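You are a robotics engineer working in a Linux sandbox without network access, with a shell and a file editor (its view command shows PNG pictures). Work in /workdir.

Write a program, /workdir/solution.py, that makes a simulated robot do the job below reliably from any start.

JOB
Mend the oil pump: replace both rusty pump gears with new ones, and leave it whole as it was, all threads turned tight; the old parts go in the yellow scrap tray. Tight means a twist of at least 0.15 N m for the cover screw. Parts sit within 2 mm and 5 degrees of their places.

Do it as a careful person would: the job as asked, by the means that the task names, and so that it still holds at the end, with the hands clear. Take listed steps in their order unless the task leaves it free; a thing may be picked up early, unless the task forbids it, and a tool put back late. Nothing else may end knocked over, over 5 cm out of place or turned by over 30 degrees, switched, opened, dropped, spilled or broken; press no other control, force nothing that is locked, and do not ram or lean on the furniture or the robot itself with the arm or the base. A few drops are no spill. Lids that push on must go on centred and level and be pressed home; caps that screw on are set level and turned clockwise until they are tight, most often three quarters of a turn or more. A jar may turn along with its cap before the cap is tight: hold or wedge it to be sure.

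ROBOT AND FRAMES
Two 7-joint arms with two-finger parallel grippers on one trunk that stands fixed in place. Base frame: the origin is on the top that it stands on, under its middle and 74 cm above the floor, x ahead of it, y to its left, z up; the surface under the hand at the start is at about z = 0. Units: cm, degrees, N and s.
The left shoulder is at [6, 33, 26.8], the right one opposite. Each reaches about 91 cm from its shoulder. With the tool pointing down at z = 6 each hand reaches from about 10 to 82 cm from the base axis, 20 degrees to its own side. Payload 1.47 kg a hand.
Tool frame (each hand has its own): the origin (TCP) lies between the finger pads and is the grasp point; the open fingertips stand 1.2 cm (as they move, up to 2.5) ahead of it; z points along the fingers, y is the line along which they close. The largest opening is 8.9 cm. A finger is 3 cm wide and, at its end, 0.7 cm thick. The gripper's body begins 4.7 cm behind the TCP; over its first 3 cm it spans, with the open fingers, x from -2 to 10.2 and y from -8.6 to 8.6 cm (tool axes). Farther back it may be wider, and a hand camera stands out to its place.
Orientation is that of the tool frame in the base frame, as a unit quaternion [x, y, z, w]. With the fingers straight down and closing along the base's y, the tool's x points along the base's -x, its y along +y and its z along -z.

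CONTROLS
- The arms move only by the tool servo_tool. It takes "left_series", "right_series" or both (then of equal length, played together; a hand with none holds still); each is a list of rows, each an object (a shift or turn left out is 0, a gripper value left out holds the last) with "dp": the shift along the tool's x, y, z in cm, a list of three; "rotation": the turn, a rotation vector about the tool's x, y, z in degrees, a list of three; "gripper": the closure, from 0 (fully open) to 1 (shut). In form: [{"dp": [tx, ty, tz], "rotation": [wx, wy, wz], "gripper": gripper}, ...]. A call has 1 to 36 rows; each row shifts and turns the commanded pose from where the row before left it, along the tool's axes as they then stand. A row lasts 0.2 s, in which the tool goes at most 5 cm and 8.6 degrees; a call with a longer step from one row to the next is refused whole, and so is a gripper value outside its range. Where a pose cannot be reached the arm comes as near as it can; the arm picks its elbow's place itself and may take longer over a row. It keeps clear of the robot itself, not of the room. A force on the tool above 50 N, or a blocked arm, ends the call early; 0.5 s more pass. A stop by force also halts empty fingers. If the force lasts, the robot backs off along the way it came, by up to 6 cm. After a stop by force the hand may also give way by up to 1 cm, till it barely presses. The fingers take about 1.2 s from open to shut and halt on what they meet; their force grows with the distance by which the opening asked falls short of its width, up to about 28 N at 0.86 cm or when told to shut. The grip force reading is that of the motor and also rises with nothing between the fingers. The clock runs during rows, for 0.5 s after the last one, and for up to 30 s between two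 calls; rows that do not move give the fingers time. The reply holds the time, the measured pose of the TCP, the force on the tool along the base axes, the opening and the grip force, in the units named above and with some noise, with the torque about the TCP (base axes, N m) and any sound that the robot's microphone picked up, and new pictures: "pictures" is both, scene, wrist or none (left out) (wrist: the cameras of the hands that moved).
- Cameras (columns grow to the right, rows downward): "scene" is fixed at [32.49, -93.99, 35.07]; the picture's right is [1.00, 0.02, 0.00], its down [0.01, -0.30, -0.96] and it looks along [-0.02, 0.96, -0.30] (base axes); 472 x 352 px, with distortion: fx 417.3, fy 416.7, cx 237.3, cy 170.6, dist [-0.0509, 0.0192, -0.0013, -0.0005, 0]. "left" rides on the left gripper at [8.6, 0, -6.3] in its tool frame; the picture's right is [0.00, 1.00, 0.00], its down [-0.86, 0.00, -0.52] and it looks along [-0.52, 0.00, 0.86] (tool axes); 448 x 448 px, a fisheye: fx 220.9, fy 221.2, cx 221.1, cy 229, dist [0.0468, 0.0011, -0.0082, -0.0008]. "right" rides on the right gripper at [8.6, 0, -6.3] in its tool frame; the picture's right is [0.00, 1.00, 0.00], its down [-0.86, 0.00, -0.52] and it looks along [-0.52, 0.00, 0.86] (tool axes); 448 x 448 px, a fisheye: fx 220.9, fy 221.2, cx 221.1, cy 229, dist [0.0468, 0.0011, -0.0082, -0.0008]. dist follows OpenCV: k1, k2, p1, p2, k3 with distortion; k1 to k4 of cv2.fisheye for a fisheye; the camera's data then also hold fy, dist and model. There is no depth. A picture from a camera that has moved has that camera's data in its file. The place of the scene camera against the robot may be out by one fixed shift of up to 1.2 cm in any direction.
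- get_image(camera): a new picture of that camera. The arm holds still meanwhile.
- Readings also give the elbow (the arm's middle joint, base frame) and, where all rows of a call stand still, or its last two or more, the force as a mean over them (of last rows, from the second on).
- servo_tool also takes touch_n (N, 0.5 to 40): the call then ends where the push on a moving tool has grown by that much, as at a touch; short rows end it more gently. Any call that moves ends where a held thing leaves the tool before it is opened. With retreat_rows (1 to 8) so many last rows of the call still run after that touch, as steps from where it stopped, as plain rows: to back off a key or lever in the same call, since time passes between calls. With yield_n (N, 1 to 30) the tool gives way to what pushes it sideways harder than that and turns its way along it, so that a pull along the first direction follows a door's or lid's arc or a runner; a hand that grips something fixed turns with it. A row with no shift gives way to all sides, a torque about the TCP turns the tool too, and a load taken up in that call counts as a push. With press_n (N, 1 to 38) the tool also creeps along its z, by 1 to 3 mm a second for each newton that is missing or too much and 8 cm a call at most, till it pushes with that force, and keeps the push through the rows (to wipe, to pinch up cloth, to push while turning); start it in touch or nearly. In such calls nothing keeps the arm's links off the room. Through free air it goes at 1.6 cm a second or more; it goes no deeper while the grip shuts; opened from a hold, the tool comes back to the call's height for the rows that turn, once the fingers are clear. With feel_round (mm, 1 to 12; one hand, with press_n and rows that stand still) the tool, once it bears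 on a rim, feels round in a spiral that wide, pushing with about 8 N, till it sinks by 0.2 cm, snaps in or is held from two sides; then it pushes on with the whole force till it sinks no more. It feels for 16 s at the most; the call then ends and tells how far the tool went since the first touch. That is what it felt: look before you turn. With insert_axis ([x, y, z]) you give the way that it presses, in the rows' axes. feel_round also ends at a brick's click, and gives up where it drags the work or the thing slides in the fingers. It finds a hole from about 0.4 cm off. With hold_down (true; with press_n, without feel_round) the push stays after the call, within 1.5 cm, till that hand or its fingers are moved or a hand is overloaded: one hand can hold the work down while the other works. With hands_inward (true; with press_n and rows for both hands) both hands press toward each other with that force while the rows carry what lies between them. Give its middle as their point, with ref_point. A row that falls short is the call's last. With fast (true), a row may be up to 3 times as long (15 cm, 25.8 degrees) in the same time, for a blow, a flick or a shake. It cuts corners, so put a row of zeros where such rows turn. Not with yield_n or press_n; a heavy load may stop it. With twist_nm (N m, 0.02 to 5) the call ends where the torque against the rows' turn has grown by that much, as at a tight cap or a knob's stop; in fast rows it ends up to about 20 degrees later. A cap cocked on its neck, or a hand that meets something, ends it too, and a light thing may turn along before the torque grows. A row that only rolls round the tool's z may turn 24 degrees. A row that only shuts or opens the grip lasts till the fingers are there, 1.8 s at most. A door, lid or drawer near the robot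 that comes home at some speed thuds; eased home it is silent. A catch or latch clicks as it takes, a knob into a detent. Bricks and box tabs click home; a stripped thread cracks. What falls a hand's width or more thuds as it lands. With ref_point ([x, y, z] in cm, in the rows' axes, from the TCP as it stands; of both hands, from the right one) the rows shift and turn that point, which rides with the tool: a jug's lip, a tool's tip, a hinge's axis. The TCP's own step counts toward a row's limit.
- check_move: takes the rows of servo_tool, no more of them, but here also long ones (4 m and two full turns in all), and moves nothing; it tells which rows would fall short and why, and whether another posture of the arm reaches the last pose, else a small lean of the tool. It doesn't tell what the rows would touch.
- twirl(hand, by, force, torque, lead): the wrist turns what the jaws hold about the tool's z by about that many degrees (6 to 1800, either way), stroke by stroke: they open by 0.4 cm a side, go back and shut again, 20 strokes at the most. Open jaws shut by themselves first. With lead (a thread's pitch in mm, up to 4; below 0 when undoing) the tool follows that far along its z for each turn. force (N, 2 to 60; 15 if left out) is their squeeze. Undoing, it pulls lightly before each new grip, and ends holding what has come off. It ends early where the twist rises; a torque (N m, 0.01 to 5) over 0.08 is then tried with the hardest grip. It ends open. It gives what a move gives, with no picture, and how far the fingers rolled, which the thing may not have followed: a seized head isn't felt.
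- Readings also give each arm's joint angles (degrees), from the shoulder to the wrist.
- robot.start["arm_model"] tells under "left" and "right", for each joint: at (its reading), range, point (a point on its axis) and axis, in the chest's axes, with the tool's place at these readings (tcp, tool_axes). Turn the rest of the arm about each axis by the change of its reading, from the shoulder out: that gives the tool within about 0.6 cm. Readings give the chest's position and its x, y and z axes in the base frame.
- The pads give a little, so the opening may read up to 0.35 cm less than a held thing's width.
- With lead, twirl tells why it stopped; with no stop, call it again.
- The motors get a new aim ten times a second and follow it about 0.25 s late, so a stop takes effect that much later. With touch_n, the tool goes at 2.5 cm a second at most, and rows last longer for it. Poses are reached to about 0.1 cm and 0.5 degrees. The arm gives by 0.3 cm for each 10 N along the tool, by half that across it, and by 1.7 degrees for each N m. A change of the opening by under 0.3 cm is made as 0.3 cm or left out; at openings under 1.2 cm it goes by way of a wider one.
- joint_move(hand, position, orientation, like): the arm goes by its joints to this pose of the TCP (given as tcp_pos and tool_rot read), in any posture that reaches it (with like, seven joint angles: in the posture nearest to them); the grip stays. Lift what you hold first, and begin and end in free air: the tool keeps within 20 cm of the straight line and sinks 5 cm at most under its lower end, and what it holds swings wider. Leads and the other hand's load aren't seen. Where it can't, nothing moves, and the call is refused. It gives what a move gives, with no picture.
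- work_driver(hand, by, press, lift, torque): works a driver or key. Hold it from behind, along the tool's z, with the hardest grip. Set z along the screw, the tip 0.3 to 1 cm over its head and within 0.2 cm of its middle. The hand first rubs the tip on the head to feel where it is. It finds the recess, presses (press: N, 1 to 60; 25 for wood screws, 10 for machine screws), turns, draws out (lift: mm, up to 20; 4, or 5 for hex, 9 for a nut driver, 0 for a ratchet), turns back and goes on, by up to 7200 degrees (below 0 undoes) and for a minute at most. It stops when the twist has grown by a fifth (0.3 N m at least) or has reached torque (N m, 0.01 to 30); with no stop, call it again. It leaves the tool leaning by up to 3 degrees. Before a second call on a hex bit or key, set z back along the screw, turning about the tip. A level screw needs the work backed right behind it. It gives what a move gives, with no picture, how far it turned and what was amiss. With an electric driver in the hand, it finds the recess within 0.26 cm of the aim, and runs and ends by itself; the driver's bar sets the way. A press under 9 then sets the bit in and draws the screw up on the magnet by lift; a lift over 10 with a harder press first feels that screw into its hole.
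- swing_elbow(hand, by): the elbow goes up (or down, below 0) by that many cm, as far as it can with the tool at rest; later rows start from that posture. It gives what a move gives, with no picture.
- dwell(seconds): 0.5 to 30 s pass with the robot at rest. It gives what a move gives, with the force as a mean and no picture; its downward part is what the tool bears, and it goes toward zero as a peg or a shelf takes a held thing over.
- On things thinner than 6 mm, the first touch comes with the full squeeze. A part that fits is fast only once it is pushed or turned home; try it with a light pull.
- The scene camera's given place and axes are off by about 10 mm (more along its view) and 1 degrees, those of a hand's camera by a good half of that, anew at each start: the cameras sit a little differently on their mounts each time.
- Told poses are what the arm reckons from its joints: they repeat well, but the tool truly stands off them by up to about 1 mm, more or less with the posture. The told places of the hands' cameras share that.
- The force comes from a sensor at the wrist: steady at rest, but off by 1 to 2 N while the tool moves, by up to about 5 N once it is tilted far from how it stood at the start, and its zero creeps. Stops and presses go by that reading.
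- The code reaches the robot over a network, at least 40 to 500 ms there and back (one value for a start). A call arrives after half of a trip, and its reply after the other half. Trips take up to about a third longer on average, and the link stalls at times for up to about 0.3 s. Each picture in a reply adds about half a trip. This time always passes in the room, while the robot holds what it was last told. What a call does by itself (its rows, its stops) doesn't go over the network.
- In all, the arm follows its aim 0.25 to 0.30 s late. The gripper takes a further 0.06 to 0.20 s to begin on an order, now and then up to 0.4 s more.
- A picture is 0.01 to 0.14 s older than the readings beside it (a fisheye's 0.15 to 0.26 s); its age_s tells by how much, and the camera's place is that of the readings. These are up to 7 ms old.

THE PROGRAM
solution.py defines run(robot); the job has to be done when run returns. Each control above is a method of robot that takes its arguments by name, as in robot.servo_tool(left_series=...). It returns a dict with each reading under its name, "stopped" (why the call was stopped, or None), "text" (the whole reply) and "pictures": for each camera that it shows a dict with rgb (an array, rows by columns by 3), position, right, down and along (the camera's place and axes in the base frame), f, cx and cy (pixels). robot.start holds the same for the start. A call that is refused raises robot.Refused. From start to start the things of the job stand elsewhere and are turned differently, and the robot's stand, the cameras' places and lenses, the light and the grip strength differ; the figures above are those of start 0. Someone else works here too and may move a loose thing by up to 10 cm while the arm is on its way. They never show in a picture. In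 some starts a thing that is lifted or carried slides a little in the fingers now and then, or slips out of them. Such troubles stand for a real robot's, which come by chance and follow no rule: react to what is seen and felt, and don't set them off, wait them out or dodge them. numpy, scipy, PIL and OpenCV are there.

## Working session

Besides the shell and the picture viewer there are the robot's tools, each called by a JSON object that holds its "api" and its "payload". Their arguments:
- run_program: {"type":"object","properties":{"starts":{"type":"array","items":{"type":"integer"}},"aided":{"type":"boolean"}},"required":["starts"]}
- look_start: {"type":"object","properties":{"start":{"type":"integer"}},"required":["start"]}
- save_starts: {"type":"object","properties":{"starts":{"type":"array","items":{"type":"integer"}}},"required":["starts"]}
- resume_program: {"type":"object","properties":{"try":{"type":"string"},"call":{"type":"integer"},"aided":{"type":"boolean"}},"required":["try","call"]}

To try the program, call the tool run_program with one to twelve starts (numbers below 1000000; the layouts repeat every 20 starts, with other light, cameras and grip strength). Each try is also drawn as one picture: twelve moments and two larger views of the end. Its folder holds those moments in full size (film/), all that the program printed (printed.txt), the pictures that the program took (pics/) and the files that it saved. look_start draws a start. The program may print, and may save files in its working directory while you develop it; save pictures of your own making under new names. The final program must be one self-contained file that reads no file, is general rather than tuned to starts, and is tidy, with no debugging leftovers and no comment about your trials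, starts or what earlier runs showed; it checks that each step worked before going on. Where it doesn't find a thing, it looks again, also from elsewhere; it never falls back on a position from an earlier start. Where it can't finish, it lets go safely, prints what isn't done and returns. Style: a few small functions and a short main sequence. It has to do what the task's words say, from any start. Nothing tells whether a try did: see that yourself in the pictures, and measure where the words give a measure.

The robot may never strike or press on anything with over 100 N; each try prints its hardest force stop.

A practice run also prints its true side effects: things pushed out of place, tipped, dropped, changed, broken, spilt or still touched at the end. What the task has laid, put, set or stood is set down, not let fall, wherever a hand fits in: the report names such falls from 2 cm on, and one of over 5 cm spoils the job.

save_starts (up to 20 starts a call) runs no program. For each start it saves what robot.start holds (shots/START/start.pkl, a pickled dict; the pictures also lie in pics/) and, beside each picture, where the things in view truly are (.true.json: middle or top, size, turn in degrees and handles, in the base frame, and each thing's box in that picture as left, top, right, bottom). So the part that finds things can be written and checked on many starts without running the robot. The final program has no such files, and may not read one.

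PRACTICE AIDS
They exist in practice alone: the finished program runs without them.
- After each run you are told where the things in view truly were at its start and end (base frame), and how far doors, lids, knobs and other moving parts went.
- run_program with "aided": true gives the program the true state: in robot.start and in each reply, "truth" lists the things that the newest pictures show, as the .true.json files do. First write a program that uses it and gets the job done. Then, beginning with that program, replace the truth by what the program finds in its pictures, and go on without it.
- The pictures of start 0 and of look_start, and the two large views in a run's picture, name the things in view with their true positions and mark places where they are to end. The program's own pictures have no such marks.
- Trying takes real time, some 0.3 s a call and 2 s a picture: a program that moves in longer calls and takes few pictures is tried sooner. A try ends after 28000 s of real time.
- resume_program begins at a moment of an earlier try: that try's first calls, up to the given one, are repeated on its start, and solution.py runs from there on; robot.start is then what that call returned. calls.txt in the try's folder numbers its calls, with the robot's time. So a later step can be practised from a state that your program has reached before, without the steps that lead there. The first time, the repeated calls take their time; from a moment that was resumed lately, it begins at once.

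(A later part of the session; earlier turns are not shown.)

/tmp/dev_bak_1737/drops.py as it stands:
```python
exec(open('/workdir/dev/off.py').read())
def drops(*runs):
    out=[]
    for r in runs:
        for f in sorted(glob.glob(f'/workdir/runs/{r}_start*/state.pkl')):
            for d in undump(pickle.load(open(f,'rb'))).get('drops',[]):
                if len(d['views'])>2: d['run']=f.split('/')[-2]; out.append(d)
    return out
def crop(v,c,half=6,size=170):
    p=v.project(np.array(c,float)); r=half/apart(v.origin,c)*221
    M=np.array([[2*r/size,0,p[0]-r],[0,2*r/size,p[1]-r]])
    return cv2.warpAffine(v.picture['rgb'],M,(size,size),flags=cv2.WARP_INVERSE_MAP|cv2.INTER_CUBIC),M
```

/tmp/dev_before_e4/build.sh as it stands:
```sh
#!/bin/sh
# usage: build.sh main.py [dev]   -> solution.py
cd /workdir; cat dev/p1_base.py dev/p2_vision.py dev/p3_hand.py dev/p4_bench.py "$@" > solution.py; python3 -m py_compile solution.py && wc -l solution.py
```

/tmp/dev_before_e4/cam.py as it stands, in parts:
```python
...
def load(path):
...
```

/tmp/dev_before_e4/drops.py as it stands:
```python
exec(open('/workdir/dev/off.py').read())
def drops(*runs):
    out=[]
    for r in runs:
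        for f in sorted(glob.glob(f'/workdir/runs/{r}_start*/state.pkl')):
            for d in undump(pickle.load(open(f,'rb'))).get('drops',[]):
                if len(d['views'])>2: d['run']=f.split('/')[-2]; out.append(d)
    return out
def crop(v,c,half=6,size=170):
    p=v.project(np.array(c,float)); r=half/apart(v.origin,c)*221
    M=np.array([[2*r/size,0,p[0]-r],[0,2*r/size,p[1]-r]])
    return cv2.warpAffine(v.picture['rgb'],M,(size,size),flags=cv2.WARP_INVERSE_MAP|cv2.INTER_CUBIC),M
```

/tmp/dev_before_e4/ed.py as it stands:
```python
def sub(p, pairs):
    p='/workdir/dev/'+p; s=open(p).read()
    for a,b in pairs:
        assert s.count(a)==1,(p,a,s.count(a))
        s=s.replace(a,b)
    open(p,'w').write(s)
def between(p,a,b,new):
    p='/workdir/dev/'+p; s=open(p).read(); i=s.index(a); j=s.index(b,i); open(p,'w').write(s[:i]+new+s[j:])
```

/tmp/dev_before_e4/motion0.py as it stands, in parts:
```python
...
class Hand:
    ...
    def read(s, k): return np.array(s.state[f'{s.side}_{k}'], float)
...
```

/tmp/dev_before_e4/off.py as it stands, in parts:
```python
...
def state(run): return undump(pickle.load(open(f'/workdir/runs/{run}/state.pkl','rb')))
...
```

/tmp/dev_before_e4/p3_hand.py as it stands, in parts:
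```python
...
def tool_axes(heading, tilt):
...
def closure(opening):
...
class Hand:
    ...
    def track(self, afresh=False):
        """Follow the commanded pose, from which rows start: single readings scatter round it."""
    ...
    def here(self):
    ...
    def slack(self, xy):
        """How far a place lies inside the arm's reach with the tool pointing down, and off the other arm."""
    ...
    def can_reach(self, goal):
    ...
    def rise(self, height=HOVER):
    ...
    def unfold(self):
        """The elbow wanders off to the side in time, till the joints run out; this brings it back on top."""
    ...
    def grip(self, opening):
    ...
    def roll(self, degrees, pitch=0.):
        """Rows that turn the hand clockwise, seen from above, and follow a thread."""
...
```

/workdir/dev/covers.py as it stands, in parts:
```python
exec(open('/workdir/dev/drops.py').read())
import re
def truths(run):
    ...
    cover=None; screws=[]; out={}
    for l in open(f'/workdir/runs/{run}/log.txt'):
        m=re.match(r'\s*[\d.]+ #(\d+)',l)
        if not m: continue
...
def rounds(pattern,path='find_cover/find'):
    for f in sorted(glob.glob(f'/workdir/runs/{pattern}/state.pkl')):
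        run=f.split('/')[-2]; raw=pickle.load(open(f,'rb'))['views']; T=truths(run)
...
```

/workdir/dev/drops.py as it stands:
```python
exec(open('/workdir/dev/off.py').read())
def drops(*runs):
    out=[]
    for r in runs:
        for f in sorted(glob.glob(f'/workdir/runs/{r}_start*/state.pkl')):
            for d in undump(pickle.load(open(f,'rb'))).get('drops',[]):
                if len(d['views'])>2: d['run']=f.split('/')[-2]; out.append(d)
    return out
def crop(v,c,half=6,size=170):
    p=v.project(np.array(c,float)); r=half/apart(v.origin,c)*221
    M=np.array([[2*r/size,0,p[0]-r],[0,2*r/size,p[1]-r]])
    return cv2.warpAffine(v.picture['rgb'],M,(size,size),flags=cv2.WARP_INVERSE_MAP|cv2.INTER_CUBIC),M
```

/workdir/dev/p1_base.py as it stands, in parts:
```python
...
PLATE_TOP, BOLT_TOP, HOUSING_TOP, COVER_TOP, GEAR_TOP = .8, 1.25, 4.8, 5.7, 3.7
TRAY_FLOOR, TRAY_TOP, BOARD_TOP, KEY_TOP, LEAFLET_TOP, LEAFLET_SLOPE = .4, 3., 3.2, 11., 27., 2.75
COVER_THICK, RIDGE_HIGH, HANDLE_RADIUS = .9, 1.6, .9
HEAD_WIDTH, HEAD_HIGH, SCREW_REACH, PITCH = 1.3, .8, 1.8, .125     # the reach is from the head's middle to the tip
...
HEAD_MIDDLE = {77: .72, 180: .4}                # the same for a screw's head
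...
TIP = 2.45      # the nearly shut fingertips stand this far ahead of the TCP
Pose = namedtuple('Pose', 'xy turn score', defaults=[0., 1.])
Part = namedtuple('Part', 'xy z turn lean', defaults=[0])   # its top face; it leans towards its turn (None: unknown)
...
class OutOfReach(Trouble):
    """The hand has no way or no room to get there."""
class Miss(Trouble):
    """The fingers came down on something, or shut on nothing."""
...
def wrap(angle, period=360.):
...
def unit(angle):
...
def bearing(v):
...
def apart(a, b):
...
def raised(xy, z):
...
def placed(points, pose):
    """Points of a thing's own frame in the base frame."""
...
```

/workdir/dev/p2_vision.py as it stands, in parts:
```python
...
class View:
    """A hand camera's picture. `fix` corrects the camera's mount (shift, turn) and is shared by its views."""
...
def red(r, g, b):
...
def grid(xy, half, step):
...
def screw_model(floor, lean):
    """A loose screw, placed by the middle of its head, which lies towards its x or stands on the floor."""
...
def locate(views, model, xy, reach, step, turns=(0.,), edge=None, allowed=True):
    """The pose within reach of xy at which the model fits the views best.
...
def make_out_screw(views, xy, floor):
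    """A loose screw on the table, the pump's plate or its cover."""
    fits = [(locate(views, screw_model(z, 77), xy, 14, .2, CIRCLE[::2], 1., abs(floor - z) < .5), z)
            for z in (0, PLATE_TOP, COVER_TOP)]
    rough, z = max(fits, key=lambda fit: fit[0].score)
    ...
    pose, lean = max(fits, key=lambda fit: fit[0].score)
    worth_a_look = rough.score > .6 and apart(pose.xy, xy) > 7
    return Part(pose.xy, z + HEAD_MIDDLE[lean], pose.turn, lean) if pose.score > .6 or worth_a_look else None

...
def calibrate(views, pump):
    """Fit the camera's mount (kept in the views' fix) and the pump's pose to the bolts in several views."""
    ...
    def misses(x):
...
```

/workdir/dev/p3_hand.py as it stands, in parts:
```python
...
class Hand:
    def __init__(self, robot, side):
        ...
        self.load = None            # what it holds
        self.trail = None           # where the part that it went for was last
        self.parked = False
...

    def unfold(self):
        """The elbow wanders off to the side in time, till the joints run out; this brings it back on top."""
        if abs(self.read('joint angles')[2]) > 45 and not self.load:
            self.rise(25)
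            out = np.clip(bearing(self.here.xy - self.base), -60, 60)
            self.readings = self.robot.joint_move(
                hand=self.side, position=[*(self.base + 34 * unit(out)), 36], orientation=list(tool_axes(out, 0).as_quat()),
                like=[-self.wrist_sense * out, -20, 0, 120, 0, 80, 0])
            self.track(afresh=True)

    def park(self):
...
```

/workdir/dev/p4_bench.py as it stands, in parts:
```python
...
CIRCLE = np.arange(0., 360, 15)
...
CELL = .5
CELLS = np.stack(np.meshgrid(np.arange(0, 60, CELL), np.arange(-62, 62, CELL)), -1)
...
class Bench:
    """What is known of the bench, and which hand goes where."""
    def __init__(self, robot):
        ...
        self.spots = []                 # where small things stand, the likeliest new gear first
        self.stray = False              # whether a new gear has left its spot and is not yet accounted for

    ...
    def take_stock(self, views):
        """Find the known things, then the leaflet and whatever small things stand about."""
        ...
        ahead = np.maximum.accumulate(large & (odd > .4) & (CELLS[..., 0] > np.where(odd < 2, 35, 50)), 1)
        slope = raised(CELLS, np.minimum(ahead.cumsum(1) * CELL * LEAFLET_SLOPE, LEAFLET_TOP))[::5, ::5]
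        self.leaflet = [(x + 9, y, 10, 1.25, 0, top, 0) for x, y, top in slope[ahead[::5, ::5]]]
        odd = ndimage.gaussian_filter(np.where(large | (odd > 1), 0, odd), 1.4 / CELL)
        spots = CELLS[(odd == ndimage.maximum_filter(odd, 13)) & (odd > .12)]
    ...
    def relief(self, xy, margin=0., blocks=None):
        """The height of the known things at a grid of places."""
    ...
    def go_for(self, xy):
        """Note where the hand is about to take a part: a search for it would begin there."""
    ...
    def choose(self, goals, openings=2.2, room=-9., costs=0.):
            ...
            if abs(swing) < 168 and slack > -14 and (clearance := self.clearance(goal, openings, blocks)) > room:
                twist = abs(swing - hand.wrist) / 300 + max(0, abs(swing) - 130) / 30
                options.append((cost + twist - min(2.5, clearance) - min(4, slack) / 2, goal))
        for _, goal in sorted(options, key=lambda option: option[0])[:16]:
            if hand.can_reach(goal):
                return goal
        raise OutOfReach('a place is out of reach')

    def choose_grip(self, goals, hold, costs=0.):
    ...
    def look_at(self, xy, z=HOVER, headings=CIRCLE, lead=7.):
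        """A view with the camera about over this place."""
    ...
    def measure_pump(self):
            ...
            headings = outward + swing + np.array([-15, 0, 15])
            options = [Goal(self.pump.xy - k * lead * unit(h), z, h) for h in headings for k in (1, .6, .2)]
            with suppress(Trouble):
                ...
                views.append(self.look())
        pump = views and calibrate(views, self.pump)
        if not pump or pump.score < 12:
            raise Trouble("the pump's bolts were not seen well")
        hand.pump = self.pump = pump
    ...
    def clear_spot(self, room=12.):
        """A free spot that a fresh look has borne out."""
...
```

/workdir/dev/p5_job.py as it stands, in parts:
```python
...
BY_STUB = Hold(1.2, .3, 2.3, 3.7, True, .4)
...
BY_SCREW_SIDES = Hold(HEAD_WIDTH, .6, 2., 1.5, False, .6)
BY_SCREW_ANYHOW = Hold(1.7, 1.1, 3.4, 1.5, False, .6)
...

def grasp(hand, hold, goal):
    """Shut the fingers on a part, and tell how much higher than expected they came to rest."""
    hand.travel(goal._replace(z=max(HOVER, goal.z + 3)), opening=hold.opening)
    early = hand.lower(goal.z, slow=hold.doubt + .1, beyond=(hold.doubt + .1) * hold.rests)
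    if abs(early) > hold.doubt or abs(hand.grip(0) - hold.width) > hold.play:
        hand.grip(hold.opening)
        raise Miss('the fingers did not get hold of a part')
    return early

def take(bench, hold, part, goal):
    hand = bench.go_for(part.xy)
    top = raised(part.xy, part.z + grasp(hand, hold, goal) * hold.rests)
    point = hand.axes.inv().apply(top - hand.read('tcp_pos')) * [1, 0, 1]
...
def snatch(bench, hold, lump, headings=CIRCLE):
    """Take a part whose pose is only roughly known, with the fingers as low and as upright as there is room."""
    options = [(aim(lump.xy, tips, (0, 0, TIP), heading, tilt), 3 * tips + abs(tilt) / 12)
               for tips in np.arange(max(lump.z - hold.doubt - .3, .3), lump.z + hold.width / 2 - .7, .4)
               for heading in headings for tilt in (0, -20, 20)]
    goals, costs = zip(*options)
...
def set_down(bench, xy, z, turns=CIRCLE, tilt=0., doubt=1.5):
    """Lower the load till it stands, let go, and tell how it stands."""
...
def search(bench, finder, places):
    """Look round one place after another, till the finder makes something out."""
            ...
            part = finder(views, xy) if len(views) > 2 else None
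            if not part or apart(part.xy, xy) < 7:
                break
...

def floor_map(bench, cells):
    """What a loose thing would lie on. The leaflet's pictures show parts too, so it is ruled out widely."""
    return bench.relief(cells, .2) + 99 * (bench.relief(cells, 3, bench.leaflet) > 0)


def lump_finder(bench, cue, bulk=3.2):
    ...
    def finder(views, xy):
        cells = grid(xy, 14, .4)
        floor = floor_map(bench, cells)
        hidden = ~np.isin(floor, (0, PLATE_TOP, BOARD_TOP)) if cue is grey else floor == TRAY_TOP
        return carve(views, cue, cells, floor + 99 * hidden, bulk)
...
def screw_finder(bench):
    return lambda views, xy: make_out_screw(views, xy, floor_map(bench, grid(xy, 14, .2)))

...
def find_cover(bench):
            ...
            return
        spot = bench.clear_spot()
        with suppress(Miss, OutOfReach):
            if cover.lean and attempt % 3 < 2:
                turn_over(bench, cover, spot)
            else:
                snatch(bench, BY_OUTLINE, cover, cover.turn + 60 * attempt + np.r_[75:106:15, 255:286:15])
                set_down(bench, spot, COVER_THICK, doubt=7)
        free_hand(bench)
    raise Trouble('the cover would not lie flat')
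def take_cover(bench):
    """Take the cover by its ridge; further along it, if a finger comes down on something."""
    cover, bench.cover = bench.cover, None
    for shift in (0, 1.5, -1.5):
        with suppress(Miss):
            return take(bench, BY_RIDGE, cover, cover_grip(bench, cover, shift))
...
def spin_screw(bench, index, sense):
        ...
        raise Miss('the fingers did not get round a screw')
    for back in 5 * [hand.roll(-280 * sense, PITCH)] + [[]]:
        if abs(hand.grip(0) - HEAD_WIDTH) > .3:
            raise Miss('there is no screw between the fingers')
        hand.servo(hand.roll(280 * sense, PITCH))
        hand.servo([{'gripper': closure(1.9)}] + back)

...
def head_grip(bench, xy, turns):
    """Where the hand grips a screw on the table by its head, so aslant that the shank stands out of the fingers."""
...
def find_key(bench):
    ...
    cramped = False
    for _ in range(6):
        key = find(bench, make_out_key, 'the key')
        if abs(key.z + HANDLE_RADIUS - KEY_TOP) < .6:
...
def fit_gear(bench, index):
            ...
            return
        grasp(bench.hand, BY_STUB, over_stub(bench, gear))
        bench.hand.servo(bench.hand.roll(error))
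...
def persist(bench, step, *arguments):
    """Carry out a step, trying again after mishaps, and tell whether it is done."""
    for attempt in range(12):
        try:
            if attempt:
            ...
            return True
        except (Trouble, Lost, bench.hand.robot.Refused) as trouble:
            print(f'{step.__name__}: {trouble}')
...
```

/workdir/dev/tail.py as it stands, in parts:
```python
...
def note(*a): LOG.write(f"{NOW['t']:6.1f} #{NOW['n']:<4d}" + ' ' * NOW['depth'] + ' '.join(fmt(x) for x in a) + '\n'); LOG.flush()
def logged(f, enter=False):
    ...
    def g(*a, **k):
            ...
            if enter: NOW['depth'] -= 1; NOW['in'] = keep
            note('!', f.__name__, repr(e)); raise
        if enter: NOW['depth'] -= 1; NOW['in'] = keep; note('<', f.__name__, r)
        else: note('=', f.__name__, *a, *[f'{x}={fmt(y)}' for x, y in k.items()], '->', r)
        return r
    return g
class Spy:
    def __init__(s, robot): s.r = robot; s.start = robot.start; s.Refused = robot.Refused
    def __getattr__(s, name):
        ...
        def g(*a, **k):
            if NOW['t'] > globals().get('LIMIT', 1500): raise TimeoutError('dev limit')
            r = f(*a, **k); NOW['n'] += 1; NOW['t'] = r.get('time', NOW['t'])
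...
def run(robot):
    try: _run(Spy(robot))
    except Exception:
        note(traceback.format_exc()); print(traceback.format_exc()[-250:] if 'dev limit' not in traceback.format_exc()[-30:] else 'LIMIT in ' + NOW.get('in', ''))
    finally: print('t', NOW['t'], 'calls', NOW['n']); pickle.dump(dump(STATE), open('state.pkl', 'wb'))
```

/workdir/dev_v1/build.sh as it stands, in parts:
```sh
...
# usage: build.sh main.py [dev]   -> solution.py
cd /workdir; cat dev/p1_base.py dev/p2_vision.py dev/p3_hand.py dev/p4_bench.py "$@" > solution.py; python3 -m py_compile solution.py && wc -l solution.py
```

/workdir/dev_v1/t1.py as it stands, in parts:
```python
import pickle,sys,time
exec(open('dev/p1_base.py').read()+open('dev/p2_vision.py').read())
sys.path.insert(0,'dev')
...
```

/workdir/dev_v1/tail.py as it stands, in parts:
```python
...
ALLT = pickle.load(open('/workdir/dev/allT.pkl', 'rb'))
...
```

```bash
cd /workdir; cat > dev/screws.py <<'E'
exec(open('/workdir/dev/drops.py').read())
import re
def fake_bench(S):
    b=Bench.__new__(Bench); b.hands=[type('H',(),{'base':np.array([6,y])}) for y in (-33,33)]
    b.pump,b.tray,b.board,b.key=[S[k] and Pose(*S[k]) for k in ('pump','tray','board','key')]; b.spots=S['spots']; b.leaflet=[tuple(x) for x in S['leaflet']]
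    b.cover=Part(b.pump.xy,COVER_TOP,b.pump.turn); return b
def screw_rounds(pattern):
    for f in sorted(glob.glob(f'/workdir/runs/{pattern}/state.pkl')):
        run=f.split('/')[-2]; St=pickle.load(open(f,'rb')); raw=St['views']; last=0; T=[]; done=[]
        for l in open(f.replace('state.pkl','log.txt')):
            m=re.match(r'\s*[\d.]+ #(\d+)',l)
            if not m: continue
            n=int(m[1])
            if '> find ' in l: last=n
            for t in re.findall(r'cover screw\[([^]]*)\]y(-?\d+)T(\d+)',l): T.append((np.array(eval(t[0])),int(t[1]),int(t[2])))
            m=re.search(r'= locate \S+ M\(0.7,black\) \[([^]]*)\] 14 ',l)
            if m:
                xy=np.array(m[1].split(),float); vs=[v for k,s,w,v in raw if last<k<=n]; last=n
                if len(vs)>2 and not any(apart(xy,d)<1 for d in done):
                    done.append(xy); yield run,n,[View(v[1],v[2]) for v in vs],xy,T[:],fake_bench(St['bench'])
E
cat > /tmp/s1.py <<'E'
exec(open('/workdir/dev/screws.py').read())
R=list(screw_rounds('03[13]*')); print(len(R))
def old(r,g,b): return np.clip(-2 * g - .6, 0, 1) * (1 - red(r, g, b))
def hat(r,g,b): return np.clip(cv2.morphologyEx(g, cv2.MORPH_BLACKHAT, np.ones((25, 25)))-.2, 0, .7)*(1-red(r,g,b))
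def both(r,g,b): return hat(r,g,b)*np.clip(-2*g-.6,0,1)
for run,n,vs,xy,T,b in R:
    floor=floor_map(b,grid(xy,14,.2)); out=''
    for cue in (old,hat,both):
        fits=[(locate(vs,screw_model(z,77)._replace(cue=cue),xy,14,.2,CIRCLE[::2],1.,abs(floor-z)<.5),z) for z in (0,PLATE_TOP,COVER_TOP) if (abs(floor-z)<.5).any()]
        if not fits: continue
        p,z=max(fits,key=lambda f:f[0].score); d=min([apart(t[0][:2],p.xy) for t in T]+[99])
        out+=f" | {'T' if d<1.6 else 'f'} {p.score:.2f} {p.xy[0]:5.1f},{p.xy[1]:5.1f} z{z:.0f}"
    print(run[1:3]+run[9:],n,out,flush=True)
E
time python3 /tmp/s1.py > /tmp/s1.out 2>&1; grep -E "T 0|f 0.[5-9]" /tmp/s1.out | head -70; wc -l /tmp/s1.out
```

```text
3112 269  | T 0.71  30.3,-10.8 z6 | T 0.69  30.3,-10.8 z6 | T 0.71  30.3,-10.8 z6
313 595  | f 0.50  29.1, 16.6 z0 | f 0.41  29.1, 16.7 z0 | f 0.34  24.9,  8.7 z1
313 611  | f 0.69  28.0, 21.9 z0 | f 0.62   4.3, 25.2 z0 | f 0.54  28.0, 21.9 z0
313 665  | T 0.86  28.6, -9.2 z0 | T 0.86  28.6, -9.2 z0 | T 0.83  28.6, -9.2 z0
313 691  | T 0.89  28.6, -9.3 z0 | T 0.89  28.6, -9.3 z0 | T 0.87  28.6, -9.3 z0
313 731  | T 0.93  32.4,-20.6 z0 | T 0.92  32.4,-20.6 z0 | T 0.90  32.4,-20.6 z0
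313 769  | T 0.89  32.0, -4.6 z0 | T 0.89  32.0, -4.6 z0 | T 0.86  32.0, -4.6 z0
314 247  | f 0.40  34.1, -5.8 z0 | f 0.50  28.3,-14.7 z6 | f 0.30  24.1,  3.0 z0
314 267  | T 0.89  10.4,-23.1 z0 | T 0.88  10.4,-23.1 z0 | T 0.85  10.4,-23.1 z0
314 286  | T 0.92  10.3,-23.2 z0 | T 0.91  10.3,-23.2 z0 | T 0.90  10.3,-23.2 z0
315 247  | T 0.89  19.7,  1.3 z0 | T 0.88  19.7,  1.3 z0 | T 0.87  19.7,  1.3 z0
315 271  | T 0.88  19.6,  1.5 z0 | T 0.90  19.6,  1.5 z0 | T 0.90  19.6,  1.5 z0
316 216  | T 0.65  26.7, -1.7 z0 | T 0.65  26.7, -1.7 z0 | T 0.63  26.9, -1.9 z0
316 236  | T 0.64  26.7, -1.7 z0 | T 0.64  26.7, -1.7 z0 | T 0.64  26.7, -1.6 z0
316 262  | f 0.58  34.3,  3.0 z0 | f 0.62  24.0, -4.3 z0 | f 0.58  34.3,  3.0 z0
316 278  | f 0.58  23.0,-20.7 z0 | f 0.69   3.5,-39.5 z0 | f 0.52  23.1,-20.7 z0
316 301  | T 0.53  26.6, -1.2 z0 | T 0.65  26.8, -1.4 z0 | T 0.63  26.6, -1.6 z0
316 325  | f 0.47  24.0,-20.2 z0 | f 0.51  24.0,-20.2 z0 | f 0.42  24.0,-20.2 z0
316 377  | f 0.48  25.7,-52.9 z0 | f 0.50  29.0,-52.8 z0 | f 0.35  28.4,-52.8 z0
316 415  | f 0.70   3.4, 48.0 z0 | f 0.67   2.9, 39.5 z0 | f 0.69   3.4, 47.9 z0
316 465  | f 0.53  26.8, 48.0 z0 | f 0.52  26.4, 48.0 z0 | f 0.51  26.4, 48.0 z0
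316 491  | f 0.65   8.6, 63.4 z0 | f 0.71   8.6, 63.4 z0 | f 0.62   8.3, 69.6 z0
316 507  | f 0.46  28.8, 50.4 z0 | f 0.50  26.0, 71.0 z0 | f 0.39  26.2, 71.0 z0
3312 571  | T 0.54  13.2,-11.9 z0 | T 0.55  13.2,-11.9 z0 | T 0.53  13.2,-11.9 z0
3312 597  | T 0.92  12.4,-11.8 z0 | T 0.91  12.5,-11.8 z0 | T 0.89  12.4,-11.8 z0
3312 660  | T 0.46  21.1,-14.4 z1 | T 0.46  21.1,-14.4 z1 | T 0.43  21.1,-14.4 z1
3312 686  | f 0.69  35.6,  2.9 z0 | f 0.63  35.4,  2.9 z0 | f 0.56  35.5,  3.0 z0
3312 710  | f 0.51  45.7,  4.9 z0 | f 0.57  27.7, -8.9 z6 | f 0.44  30.7,-10.3 z1
3312 732  | T 0.47  21.1,-14.1 z1 | f 0.55  25.7,-14.1 z6 | T 0.53  20.9,-14.0 z1
3312 758  | f 0.53  33.2,-20.7 z0 | f 0.54  27.0,-20.8 z0 | f 0.45  29.0,-20.8 z0
3312 774  | f 0.62  20.8,-20.7 z0 | f 0.73   5.0,-26.1 z0 | f 0.58  20.8,-20.7 z0
3312 872  | T 0.57  21.1,-13.9 z1 | T 0.53  21.1,-13.9 z1 | T 0.55  21.1,-13.8 z1
3312 964  | f 0.50  11.5, 48.0 z0 | f 0.69   3.0, 39.9 z0 | f 0.48  15.5, 48.0 z0
3312 982  | f 0.48  30.1, 50.6 z0 | f 0.50  35.1, 71.0 z0 | f 0.41  35.2, 71.0 z0
3312 1006  | f 0.64  18.3, 63.5 z0 | f 0.72  18.3, 63.5 z0 | f 0.63  18.3, 63.5 z0
3312 1030  | f 0.73  18.4, 63.6 z0 | f 0.72  18.4, 63.5 z0 | f 0.70  18.4, 63.5 z0
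3313 424  | T 0.63  41.1, -2.7 z0 | T 0.62  41.1, -2.7 z0 | T 0.60  41.1, -2.7 z0
3313 440  | T 0.89  41.8, -3.0 z0 | T 0.87  41.8, -3.0 z0 | T 0.85  41.8, -3.0 z0
3313 479  | T 0.88  39.5,-14.9 z0 | T 0.89  39.5,-15.0 z0 | T 0.85  39.5,-15.0 z0
3313 513  | T 0.86  11.5,  9.9 z0 | T 0.86  11.5,  9.9 z0 | T 0.81  11.5,  9.9 z0
3313 603  | T 0.74  43.3,  5.4 z0 | T 0.72  43.3,  5.4 z0 | T 0.73  43.3,  5.4 z0
3313 619  | f 0.68  36.4, 19.5 z0 | f 0.68  36.3, 19.5 z0 | T 0.67  43.3,  5.4 z0
3313 641  | T 0.77  43.4,  5.8 z0 | T 0.75  43.4,  5.8 z0 | T 0.76  43.4,  5.8 z0
3313 724  | T 0.55  43.3,  5.3 z0 | T 0.56  43.3,  5.6 z0 | T 0.56  43.3,  5.3 z0
3313 748  | f 0.62  29.0,-20.2 z0 | f 0.53  28.8,-19.7 z0 | f 0.48  28.8,-19.9 z0
3313 774  | f 0.35  26.2,-23.9 z0 | f 0.51  18.1, -8.0 z0 | f 0.25  28.2,-17.8 z0
3313 817  | f 0.47  24.3, 21.3 z0 | f 0.61  25.7,  6.9 z6 | f 0.36  23.0,  9.8 z1
3313 841  | f 0.49  28.4,  3.0 z1 | f 0.56  23.5,-24.9 z0 | f 0.38  28.3,  3.0 z1
3313 867  | f 0.64  28.3,-23.1 z0 | f 0.64  28.9,-22.9 z0 | f 0.53  28.3,-23.1 z0
3313 893  | f 0.36  19.2,-26.6 z0 | f 0.51  24.6,-24.5 z0 | f 0.24  26.4,-23.9 z0
3313 911  | f 0.36  25.5, 33.2 z0 | f 0.70   4.3, 25.2 z0 | f 0.27  28.8, 35.3 z0
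3313 929  | f 0.53  27.7,-23.3 z0 | f 0.74   5.2,-26.1 z0 | f 0.47  27.7,-23.3 z0
335 548  | T 0.77  29.3, -9.9 z6 | T 0.67  29.3, -9.9 z6 | T 0.76  29.3, -9.9 z6
336 427  | f 0.33  21.7,-20.5 z1 | f 0.50   7.4,-26.0 z0 | f 0.29  14.8, -8.1 z6
336 473  | T 0.87  38.2,-12.2 z0 | T 0.87  38.2,-12.2 z0 | T 0.85  38.2,-12.1 z0
336 512  | T 0.81  25.8, -9.4 z0 | T 0.83  25.8, -9.4 z0 | T 0.82  25.8, -9.4 z0
336 557  | T 0.87  35.2,-23.6 z0 | T 0.86  35.2,-23.6 z0 | T 0.83  35.2,-23.6 z0
74 /tmp/s1.out
real	4m8.956s
user	4m0.703s
sys	0m3.384s
```

```bash
cd /workdir; cat > /tmp/e8.py <<'E'
exec(open('dev/ed.py').read())
sub('p5_job.py', [
("""    for back in 5 * [hand.roll(-280 * sense, PITCH)] + [[]]:
""", """    for _ in range(6):
"""),
("[{'gripper': closure(1.9)}] + back)", "[{'gripper': closure(1.9)}] + hand.roll(-280 * sense, PITCH))"),
('''def grasp(hand, hold, goal):
    """Shut the fingers on a part, and tell how much higher than expected they came to rest."""
''', '''def grasp(bench, hold, goal):
    """Shut the fingers on a part, and tell how much higher than expected they came to rest."""
    hand = bench.hand
'''),
("        hand.grip(hold.opening)\n        raise Miss(", "        hand.grip(hold.opening)\n        bench.misses.append(goal)\n        raise Miss("),
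("part.z + grasp(hand, hold, goal)", "part.z + grasp(bench, hold, goal)"),
("grasp(bench.hand, BY_STUB, over_stub", "grasp(bench, BY_STUB, over_stub"),
("""(0, 0, TIP), heading, tilt), 3 * tips + abs(tilt) / 12)""", """(x, 0, TIP), heading, tilt), 3 * (tips + abs(x)) + abs(tilt) / 12)"""),
("for heading in headings for tilt in (0, -20, 20)]", "for heading in headings for tilt in (0, -20, 20) for x in (0, -1.1, 1.1)]"),
('''    """What a loose thing would lie on. The leaflet's pictures show parts too, so it is ruled out widely."""
    return bench.relief(cells, .2) + 99 * (bench.relief(cells, 3, bench.leaflet) > 0)
''', '''    """What a loose thing would lie on. The leaflet shows parts too, and where grips keep failing there is none."""
    in_vain = sum(apart(cells, goal.xy) < 2.5 for goal in bench.misses) > 3
    return bench.relief(cells, .2) + 99 * (in_vain | (bench.relief(cells, margin, bench.leaflet) > 0))
'''),
("def floor_map(bench, cells):", "def floor_map(bench, cells, margin):"),
("floor = floor_map(bench, cells)\n", "floor = floor_map(bench, cells, 2.)\n"),
("floor_map(bench, grid(xy, 14, .2)))", "floor_map(bench, grid(xy, 14, .2), 0.))"),
("""    spot = bench.clear_spot()
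    try:
        snatch(bench, BY_SCREW_SIDES, screw, screw.turn + np.array([0, 180]))
    except OutOfReach:
        snatch(bench, BY_SCREW_ANYHOW, screw._replace(xy=placed((-.6, 0), screw)))
    turn = head_grip(bench, spot, CIRCLE).heading + 180
    set_down(bench, spot, HEAD_MIDDLE[77], [turn] if screw.lean == 77 else CIRCLE, 60 * (screw.lean != 77), 2.5)
""", """    spot, lying = bench.clear_spot(), screw.lean == 77
    try:
        snatch(bench, BY_SCREW_SIDES, screw, screw.turn + np.array([0, 180]) if lying else CIRCLE)
    except OutOfReach:
        snatch(bench, BY_SCREW_ANYHOW, screw._replace(xy=placed((-.6 * lying, 0), screw)))
    turn = head_grip(bench, spot, CIRCLE).heading + 180
    set_down(bench, spot, HEAD_MIDDLE[77], [turn] if lying else CIRCLE, 0 if lying else 60, doubt=2.5)
"""),
("    cover, bench.cover = bench.cover, None\n    for shift", "    cover, bench.cover = bench.cover, None\n    bench.go_for(cover.xy)\n    for shift"),
('''and tell whether it is done."""
''', '''and tell whether it is done."""
    bench.misses = []
'''),
("except (Trouble, Lost, bench.hand.robot.Refused) as trouble:", "except Exception as trouble:"),
])
sub('p2_vision.py', [
("1., abs(floor - z) < .5), z)\n            for z in (0, PLATE_TOP, COVER_TOP)]", "1., near & (abs(floor - z) < .5)), z)\n            for z in (0, PLATE_TOP, COVER_TOP)]"),
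('''    """A loose screw on the table, the pump's plate or its cover."""
''', '''    """A loose screw on the table, the pump's plate or its cover; from afar, whatever might be one."""
    near = apart(grid(0, 14, .2), 0) < 14
'''),
("""    worth_a_look = rough.score > .6 and apart(pose.xy, xy) > 7
    return Part(pose.xy, z + HEAD_MIDDLE[lean], pose.turn, lean) if pose.score > .6 or worth_a_look else None""",
"""    sure = pose.score > .55 or rough.score > .44 and apart(pose.xy, xy) > 4
    return Part(pose.xy, z + HEAD_MIDDLE[lean], pose.turn, lean) if sure else None"""),
])
sub('p5_job.py', [
("            if not part or apart(part.xy, xy) < 7:", "            if not part or apart(part.xy, xy) <= (4 if part.lean in HEAD_MIDDLE and part.z != COVER_THICK + RIDGE_HIGH else 7):"),
])
sub('p3_hand.py', [
('''    def unfold(self):
        """The elbow wanders off to the side in time, till the joints run out; this brings it back on top."""
        if abs(self.read('joint angles')[2]) > 45 and not self.load:
            self.rise(25)
            out = np.clip(bearing(self.here.xy - self.base), -60, 60)
            self.readings = self.robot.joint_move(
                hand=self.side, position=[*(self.base + 34 * unit(out)), 36], orientation=list(tool_axes(out, 0).as_quat()),
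                like=[-self.wrist_sense * out, -20, 0, 120, 0, 80, 0])
            self.track(afresh=True)
''', '''    def unfold(self, limit=45):
        """The elbow wanders off to the side in time; bring it back on top, and tell whether that was needed."""
        if abs(self.read('joint angles')[2]) < limit or self.load:
            return False
        self.rise(25)
        out = np.clip(bearing(self.here.xy - self.base), -60, 60)
        self.readings = self.robot.joint_move(
            hand=self.side, position=[*(self.base + 34 * unit(out)), 36], orientation=list(tool_axes(out, 0).as_quat()),
            like=[-self.wrist_sense * out, -20, 0, 120, 0, 80, 0])
        self.track(afresh=True)
        return True
'''),
("        self.trail = None           # where", "        self.trail = self.base      # where"),
])
sub('p4_bench.py', [
("""                twist = abs(swing - hand.wrist) / 300 + max(0, abs(swing) - 130) / 30
                options.append((cost + twist - min(2.5, clearance) - min(4, slack) / 2, goal))
        for _, goal in sorted(options, key=lambda option: option[0])[:16]:
            if hand.can_reach(goal):
                return goal
        raise OutOfReach('a place is out of reach')
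""", """                cost += abs(swing - hand.wrist) / 300 + max(0, abs(swing) - 130) / 30
                cost += 4 * sum(apart(goal.xy, miss.xy) < 2.5 and abs(wrap(goal.heading - miss.heading, 180)) < 20
                                for miss in self.misses)
                options.append((cost - min(2.5, clearance) - min(4, slack) / 2, goal))
        best = [goal for _, goal in sorted(options, key=lambda option: option[0])[:16]]
        while not (goal := next(filter(hand.can_reach, best), None)):
            if not (best and hand.unfold(15)):
                raise OutOfReach('a place is out of reach')
        return goal
"""),
("        self.stray = False  ", "        self.misses = []                # the goals at which the fingers have failed in this step\n        self.stray = False  "),
("for k in (1, .6, .2)]", "for k in (1, .6, .2, 2)]"),
("""        pump = views and calibrate(views, self.pump)
        if not pump or pump.score < 12:
""", """        pump = calibrate(views, self.pump) if views else self.pump._replace(score=0)
        if pump.score < 12 and hand.slack(pump.xy) > 0:
"""),
("""        slope = raised(CELLS, np.minimum(ahead.cumsum(1) * CELL * LEAFLET_SLOPE, LEAFLET_TOP))[::5, ::5]
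        self.leaflet = [(x + 9, y, 10, 1.25, 0, top, 0) for x, y, top in slope[ahead[::5, ::5]]]
""", """        slope = raised(CELLS, ahead.cumsum(1) * CELL * LEAFLET_SLOPE)[::5, ::2].reshape(-1, 3)
        self.leaflet = [(x + 9, y, 10.3, 1.25, 0, top, 0) for x, y, top in slope if 0 < top < LEAFLET_TOP + 2]
"""),
])
s=open('dev/tail.py').read().replace("raise TimeoutError('dev limit')","raise Limit('dev limit')").replace("class Spy:","class Limit(BaseException): pass\nclass Spy:").replace("    except Exception:\n        note(traceback","    except (Exception, Limit):\n        note(traceback").replace("note('!', f.__name__, repr(e)); raise","note('!', f.__name__, repr(e))\n            if not isinstance(e, (Trouble, Lost)): note(traceback.format_exc()[-600:])\n            raise")
open('dev/tail.py','w').write(s)
E
python3 /tmp/e8.py; cat > /tmp/l.py <<'E'
exec(open('/workdir/dev/screws.py').read())
for f in sorted(glob.glob('/workdir/runs/033*/state.pkl'))+sorted(glob.glob('/workdir/runs/028*/state.pkl')):
    run=f.split('/')[-2]; St=pickle.load(open(f,'rb')); vs=[View(v[1],np.zeros(6)) for k,s,w,v in St['views'][:6]]
    b=fake_bench(St['bench']); b.pump=b.tray=b.board=b.key=b.cover=None; b.take_stock(vs)
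    T=[t for t in ALLT[int(run[9:])%20] if t['name']=='leaflet'] if isinstance(ALLT,(list,dict)) else None
    L=np.array(b.leaflet); t=T[0] if T else None
    if t is None: print(run,'no truth'); continue
    c=np.array(t['centre'][:2]); yaw=t['yaw']; n=unit(yaw+90); n=n*np.sign(n[0])
    ys=c[1]+np.arange(-18,19,6.); foot=c[0]-9.7/n[0]-(ys-c[1])*n[1]/n[0]
    mine=[L[abs(L[:,1]-y)<1.3][:,0].min(initial=99)-10.3 for y in ys]
    print(run,len(L),np.round(mine-foot,1),t['size'])
E
python3 /tmp/l.py
```

```text
033_start10 401 [-2.3 -2.8 -3.3 -2.9 -0.4 -0.9 -3.4] [42.0, 19.3, 26.5]
033_start12 368 [-2.3 -2.3 -2.3 -2.3 -2.3 -2.3  1.7] [42.0, 19.3, 26.5]
033_start13 378 [-0.4 -0.2 -0.  -0.8 -2.6 -2.4 -2.2] [42.0, 19.3, 26.5]
033_start3 378 [-1.4 -1.8 -2.3 -1.7 -2.1 -2.5 -1.9] [42.0, 19.3, 26.5]
033_start4 364 [-5.  -3.9 -3.8 -3.7 -3.6 -2.5 -2.4] [42.0, 19.3, 26.5]
033_start5 367 [-3.2 -3.1 -3.  -2.9 -2.8 -2.7  0.4] [42.0, 19.3, 26.5]
033_start6 369 [-1.4 -1.4 -1.4 -1.4 -1.4 -1.4 -1.4] [42.0, 19.3, 26.5]
033_start7 391 [-2.3 -2.1 -3.  -2.8 -2.6 -2.5 -2.3] [42.0, 19.3, 26.5]
028_start0 368 [-3.3 -3.3 -3.2 -3.1 -2.1 -2.   2.1] [42.0, 19.3, 26.5]
028_start1 362 [-1.8 -1.5 -2.2 -1.9 -1.6  2.7  3.1] [42.0, 19.3, 26.5]
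028_start11 377 [-2.8 -2.  -2.2 -2.4 -2.6 -0.8 -1. ] [42.0, 19.3, 26.5]
028_start17 353 [-2.6 -2.6 -2.6 -2.6 -2.6 -2.6 -2.6] [42.0, 19.3, 26.5]
028_start18 386 [-2.5 -0.9 -1.4 -0.8 -1.2 -0.6 -1. ] [42.0, 19.3, 26.5]
028_start2 346 [-1.6 -1.  -1.3 -1.6 -1.9 -1.2 -1.5] [42.0, 19.3, 26.5]
```

```bash
cd /workdir; cat > /tmp/e9.py <<'E'
exec(open('dev/ed.py').read())
sub('p5_job.py', [("<= (4 if part.lean in HEAD_MIDDLE and part.z != COVER_THICK + RIDGE_HIGH else 7):", "< 7:"), ("floor_map(bench, cells, 2.)", "floor_map(bench, cells, 2.5)")])
sub('p2_vision.py', [("pose.score > .55 or rough.score > .44 and apart(pose.xy, xy) > 4", "pose.score > .5 or rough.score > .44 and apart(pose.xy, xy) >= 7")])
sub('p4_bench.py', [("(x + 9, y, 10.3, 1.25,", "(x + 9, y, 9.5, 1.25,")])
E
python3 /tmp/e9.py; for r in 033_start3 033_start6; do NL=1 W=190 dev/lg $r "! take Miss" 9 14 1 | cut -c1-160 | grep -v "^#[0-9]* ! "; echo; done; NL=1 W=250 dev/lg 033_start10 "#192 DROP" 6 12 1 | cut -c1-200
```

```text
#211 joint l 0 {'hand': 'left', 'position': [np.float64(23.000000000000004), np.float64(62.44486372867091), 36], 'orientation': [np.float64(0.8660254037844387),
#219 > insert_gear 0
#219 > find_gear 
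#219 > inspect [32. 9.]
#221 joint l 0 {'hand': 'left', 'position': [np.float64(23.7367074126739), np.float64(3.9929455104935094), 36], 'orientation': [np.float64(0.8722579506885116), 
#229 < inspect P([32.02 8.16],3.70,9.95,0)
#229 < find_gear P([32.02 8.16],3.70,9.95,0)
#230 > take BY_STUB P([32.02 8.16],3.70,9.95,0) G([32.02 8.16],6.15,195.00,0.00)
#232 l 13 t3 [32.08,8.14,5.68] h194.9 w 2.32 F [0.10,0.80,-0.10] Tz 0.00 
#233 > free_hand 
#235 > fit_gear 0
#235 > seated_gear 0 steel
#239 pic left new gear[37.5, 3.0, 2.2]y-105T135
#243 > insert_gear 0
#243 > find_gear 
#243 > fetch_stray 
#267 = carve list6 grey arr(71, 71, 2) arr(71, 71) 3.20 -> P([37.71 2.65],2.46,-145.23,None)
#287 = carve list5 grey arr(71, 71, 2) arr(71, 71) 3.20 -> P([37.81 2.77],2.60,53.99,None)
#287 > inspect [37.81 2.77]
#315 < inspect P([37.98 2.47],3.00,313.08,46)
#315 < fetch_stray P([37.98 2.47],3.00,313.08,46)

#193 > fit_gear 0
#193 > seated_gear 0 steel
#201 > insert_gear 0
#201 > find_gear 
#201 > inspect [30. -1.]
#209 < inspect P([29.4 -0.61],3.70,5.56,0)
#209 < find_gear P([29.4 -0.61],3.70,5.56,0)
#210 > take BY_STUB P([29.4 -0.61],3.70,5.56,0) G([29.4 -0.61],6.15,135.00,0.00)
#212 r 13 t3 [29.36,-0.53,5.74] h135.1 w 2.32 F [-0.10,-0.20,0.20] Tz 0.01 
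#213 > free_hand 
#215 > fit_gear 0
#215 > seated_gear 0 steel
#219 pic right new gear[35.7, -2.1, 2.2]y140T135
#223 > insert_gear 0
#223 > find_gear 
#223 > fetch_stray 
#229 joint r 0 {'hand': 'right', 'position': [np.float64(23.90662239274155), np.float64(-4.097528228821556), 36], 'orientation': [np.float64(0.8736891221974777)
#249 = carve list6 grey arr(71, 71, 2) arr(71, 71) 3.20 -> P([35.94 -2.36],2.31,67.42,None)
#249 > inspect [35.94 -2.36]
#281 < inspect P([36.36 -2.33],3.00,351.44,46)
#281 < fetch_stray P([36.36 -2.33],3.00,351.44,46)

#177 > seated_gear 0 ruddy
#185 < seated_gear P([ 27.16 -20.28],4.80,18.12,0)
#186 > take BY_STUB P([ 27.16 -20.28],4.80,18.12,0) G([ 27.16 -20.28],7.25,330.00,0.00)
#188 r 13 t3 [27.21,-20.24,7.34] h-30.1 w 2.31 F [-0.40,0.20,0.40] Tz 0.01 STOP10 the force on the t
#190 r 7 t14 [27.19,-20.27,10.18] h-30.1 w 1.20 F [-0.40,0.40,-1.80] Tz 0.00 
#190 > set_down [ 26.31 -42.24] 4.10
#192 DROP 6 14
#192 ! set_down Trouble('let go')
#192 ! scrap_gear Trouble('let go')
#192 > free_hand 
#194 r 1 [28.38,-33.18,14.47] h-57.3 w 3.33 F [-0.30,0.40,0.10] Tz 0.01 heard: thud
#194 > scrap_gear 0
#194 > count_scrap 
#194 > refind M(3.0,yellow) P([ 28.41 -45.04],36.86,0.93) 24
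#198 pic right rusty gear[27.2, -23.8, 3.7]y-71 yellow scrap tray[28.4, -45.1, 1.5]y-53
#198 < refind P([ 28.42 -45.09],36.80,0.94)
#202 < count_scrap 0
#202 > seated_gear 0 ruddy
#210 > find finder an old gear
```

```bash
cd /workdir; cat > dev/m_screw.py <<'E'
FAILS, LIMIT = 5, 3000
def run(robot):
    bench = Bench(robot)
    globals()['LIMIT'] = robot.start['time'] + 900
    for hand in bench.hands: hand.rise()
    persist(bench, find_parts)
    bench.go_for(bench.pump.xy)
    print('ok', persist(bench, run_in_screw, 0), persist(bench, run_in_screw, 1))
    bench.look_at(bench.pump.xy, 20)
E
dev/build.sh dev/p5_job.py dev/m_screw.py dev/tail.py; for s in 5 12 13; do grep -m3 -E "> run_in_screw" runs/033_start$s/log.txt | cut -c1-60; done; sed -n '518,521p' runs/033_start5/calls.txt | cut -c1-150; grep -E "#(519|520|521) " runs/033_start5/log.txt | cut -c1-100
```

```text
1587 solution.py
 982.4 #521 > run_in_screw  0
1096.8 #585 > run_in_screw  0
1169.6 #619 > run_in_screw  0
 849.4 #544 > run_in_screw  0
1003.8 #630 > run_in_screw  1
1536.1 #1042> run_in_screw  1
 588.5 #397 > run_in_screw  0
 913.8 #575 > run_in_screw  1
1040.1 #655 > run_in_screw  1
518 977.2 s servo_tool
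519 979.5 s servo_tool
520 981.1 s servo_tool
521 982.4 s servo_tool
 979.5 #519     servo r 1  [27.08,-12.08,8.39] h90.0 w 3.25 F [-0.60,0.10,1.50] Tz 0.00 J7 -44.40 Q 
 979.5 #519  < seat None
 979.5 #519  > press_home r 5.70
 981.1 #520     servo r 7 {'touch_n': 3} [26.99,-12.07,8.28] h90.0 w 3.25 F [-0.60,-0.10,2.20] Tz 0.
 981.1 #520   = lower r 8.15 -> 0.13
 982.4 #521     servo r 2  [26.88,-12.19,14.46] h90.0 w 3.25 F [-0.60,-0.10,1.60] Tz 0.01 J7 -44.60 
 982.4 #521  < press_home None
 982.4 #521 < fit_cover None
 982.4 #521 > run_in_screw  0
 982.4 #521  > spin_screw  0 1
 982.4 #521   = use  [ 27.17 -11.96] -> r
```

{"api": "resume_program", "payload": {"try": "033_start5", "call": 521, "aided": true}}

```text
start 5: the program ran to its end; ended at 1884 s after 471 calls; force stops 0; side effects: none; picture: runs/034_start5/film.png
truly, at the start (base frame, cm): new pump gear middle [15.0, -0.3, 2.6], turned 42.0 degrees; new pump gear middle [30.2, 19.6, 2.6], turned 158.0 degrees; pump cover middle [27.2, -12.0, 6.1], turned -90.0 degrees; cover screw middle [23.7, -8.9, 5.4], turned -90.0 degrees; cover screw middle [30.7, -15.1, 5.4], turned -90.0 degrees; yellow scrap tray top [37.2, -35.8, 0.4], turned -67.0 degrees; red hex key middle [43.2, 5.1, 5.7], turned -106.0 degrees; yellow scrap tray middle [37.2, -35.8, 1.5], turned -67.0 degrees; leaflet middle [61.3, -8.6, 13.3], turned -89.0 degrees; gear board middle [39.2, 6.3, 1.6], turned -106.0 degrees
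truly, at the end (base frame, cm): pump cover middle [27.1, -12.1, 6.1], turned -89.0 degrees; cover screw middle [30.7, -15.1, 5.4], turned -167.0 degrees; cover screw middle [21.6, 15.5, 0.6], turned 162.0 degrees; rusty pump gear middle [35.9, -32.7, 3.0], turned -138.0 degrees; rusty pump gear middle [39.1, -38.9, 2.5], turned -6.0 degrees; yellow scrap tray top [37.2, -35.8, 0.4], turned -67.0 degrees; yellow scrap tray middle [37.2, -35.8, 1.5], turned -67.0 degrees; leaflet middle [61.3, -8.6, 13.3], turned -89.0 degrees; red hex key middle [43.2, 5.1, 5.7], turned -106.0 degrees; gear board middle [39.2, 6.3, 1.6], turned -106.0 degrees
LIMIT in /run_in_screw/insert_screw/take_screw/find
t 1883.4 calls 471
```

{"api": "resume_program", "payload": {"try": "033_start12", "call": 544, "aided": true}}

```text
start 12: the program ran to its end; ended at 1750 s after 610 calls; force stops 0; side effects: none; picture: runs/035_start12/film.png
truly, at the start (base frame, cm): new pump gear middle [19.5, 3.5, 2.6], turned -90.0 degrees; new pump gear middle [37.2, -16.0, 2.6], turned -163.0 degrees; pump cover middle [27.2, -12.0, 6.1], turned -90.0 degrees; cover screw middle [23.7, -8.9, 5.4], turned -90.0 degrees; cover screw middle [30.7, -15.1, 5.4], turned -90.0 degrees; yellow scrap tray top [23.5, -45.4, 0.4], turned -88.0 degrees; red hex key middle [43.6, 12.3, 5.7], turned -76.0 degrees; leaflet middle [60.7, -9.8, 13.3], turned -90.0 degrees; gear board middle [39.5, 11.2, 1.6], turned -76.0 degrees; yellow scrap tray middle [23.5, -45.4, 1.5], turned -88.0 degrees
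truly, at the end (base frame, cm): pump cover middle [27.1, -12.0, 6.1], turned -90.0 degrees; cover screw middle [30.7, -15.1, 5.4], turned -67.0 degrees; cover screw middle [21.3, -13.9, 1.9], turned -121.0 degrees; rusty pump gear middle [23.4, -42.1, 3.0], turned -167.0 degrees; rusty pump gear middle [23.6, -49.1, 3.0], turned -162.0 degrees; gudgeon pin middle [27.7, -102.0, 3.8], turned -90.0 degrees; pin board middle [30.5, -102.0, 2.4], turned -90.0 degrees; connecting rod middle [36.0, -113.0, 8.0], turned -90.0 degrees
LIMIT in /run_in_screw/insert_screw/take_screw/find
t 1749.7 calls 610
```

{"api": "resume_program", "payload": {"try": "033_start13", "call": 397, "aided": true}}

```text
start 13: the program ran to its end; ended at 1491 s after 615 calls; force stops 0; side effects: none; picture: runs/036_start13/film.png
truly, at the start (base frame, cm): new pump gear middle [14.8, 9.6, 2.6], turned -54.0 degrees; new pump gear middle [29.2, -1.3, 2.6], turned -64.0 degrees; pump cover middle [27.2, 8.0, 6.1], turned -90.0 degrees; cover screw middle [23.7, 11.1, 5.4], turned -90.0 degrees; cover screw middle [30.7, 4.9, 5.4], turned -90.0 degrees; yellow scrap tray top [20.2, -16.7, 0.4], turned -69.0 degrees; red hex key middle [35.5, 26.0, 5.7], turned -106.0 degrees; leaflet middle [54.2, 16.1, 13.3], turned -88.0 degrees; gear board middle [31.5, 27.1, 1.6], turned -106.0 degrees; yellow scrap tray middle [20.2, -16.7, 1.5], turned -69.0 degrees
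truly, at the end (base frame, cm): pump cover middle [27.2, 8.0, 6.1], turned -90.0 degrees; cover screw middle [44.3, 5.2, 0.9], turned -91.0 degrees; cover screw middle [30.7, 4.9, 5.4], turned 13.0 degrees; rusty pump gear middle [19.0, -13.4, 3.0], turned -94.0 degrees; rusty pump gear middle [21.4, -20.0, 3.0], turned -87.0 degrees; yellow scrap tray top [20.2, -16.7, 0.4], turned -69.0 degrees; gudgeon pin middle [27.7, -82.0, 3.8], turned -90.0 degrees; pin board middle [30.5, -82.0, 2.4], turned -90.0 degrees; connecting rod middle [36.0, -93.0, 8.0], turned -90.0 degrees
run_in_screw: a place is out of reach
run_in_screw: a place is out of reach
run_in_screw: a place is out of reach
LIMIT in /run_in_screw/spin_screw
t 1490.5 calls 615
```

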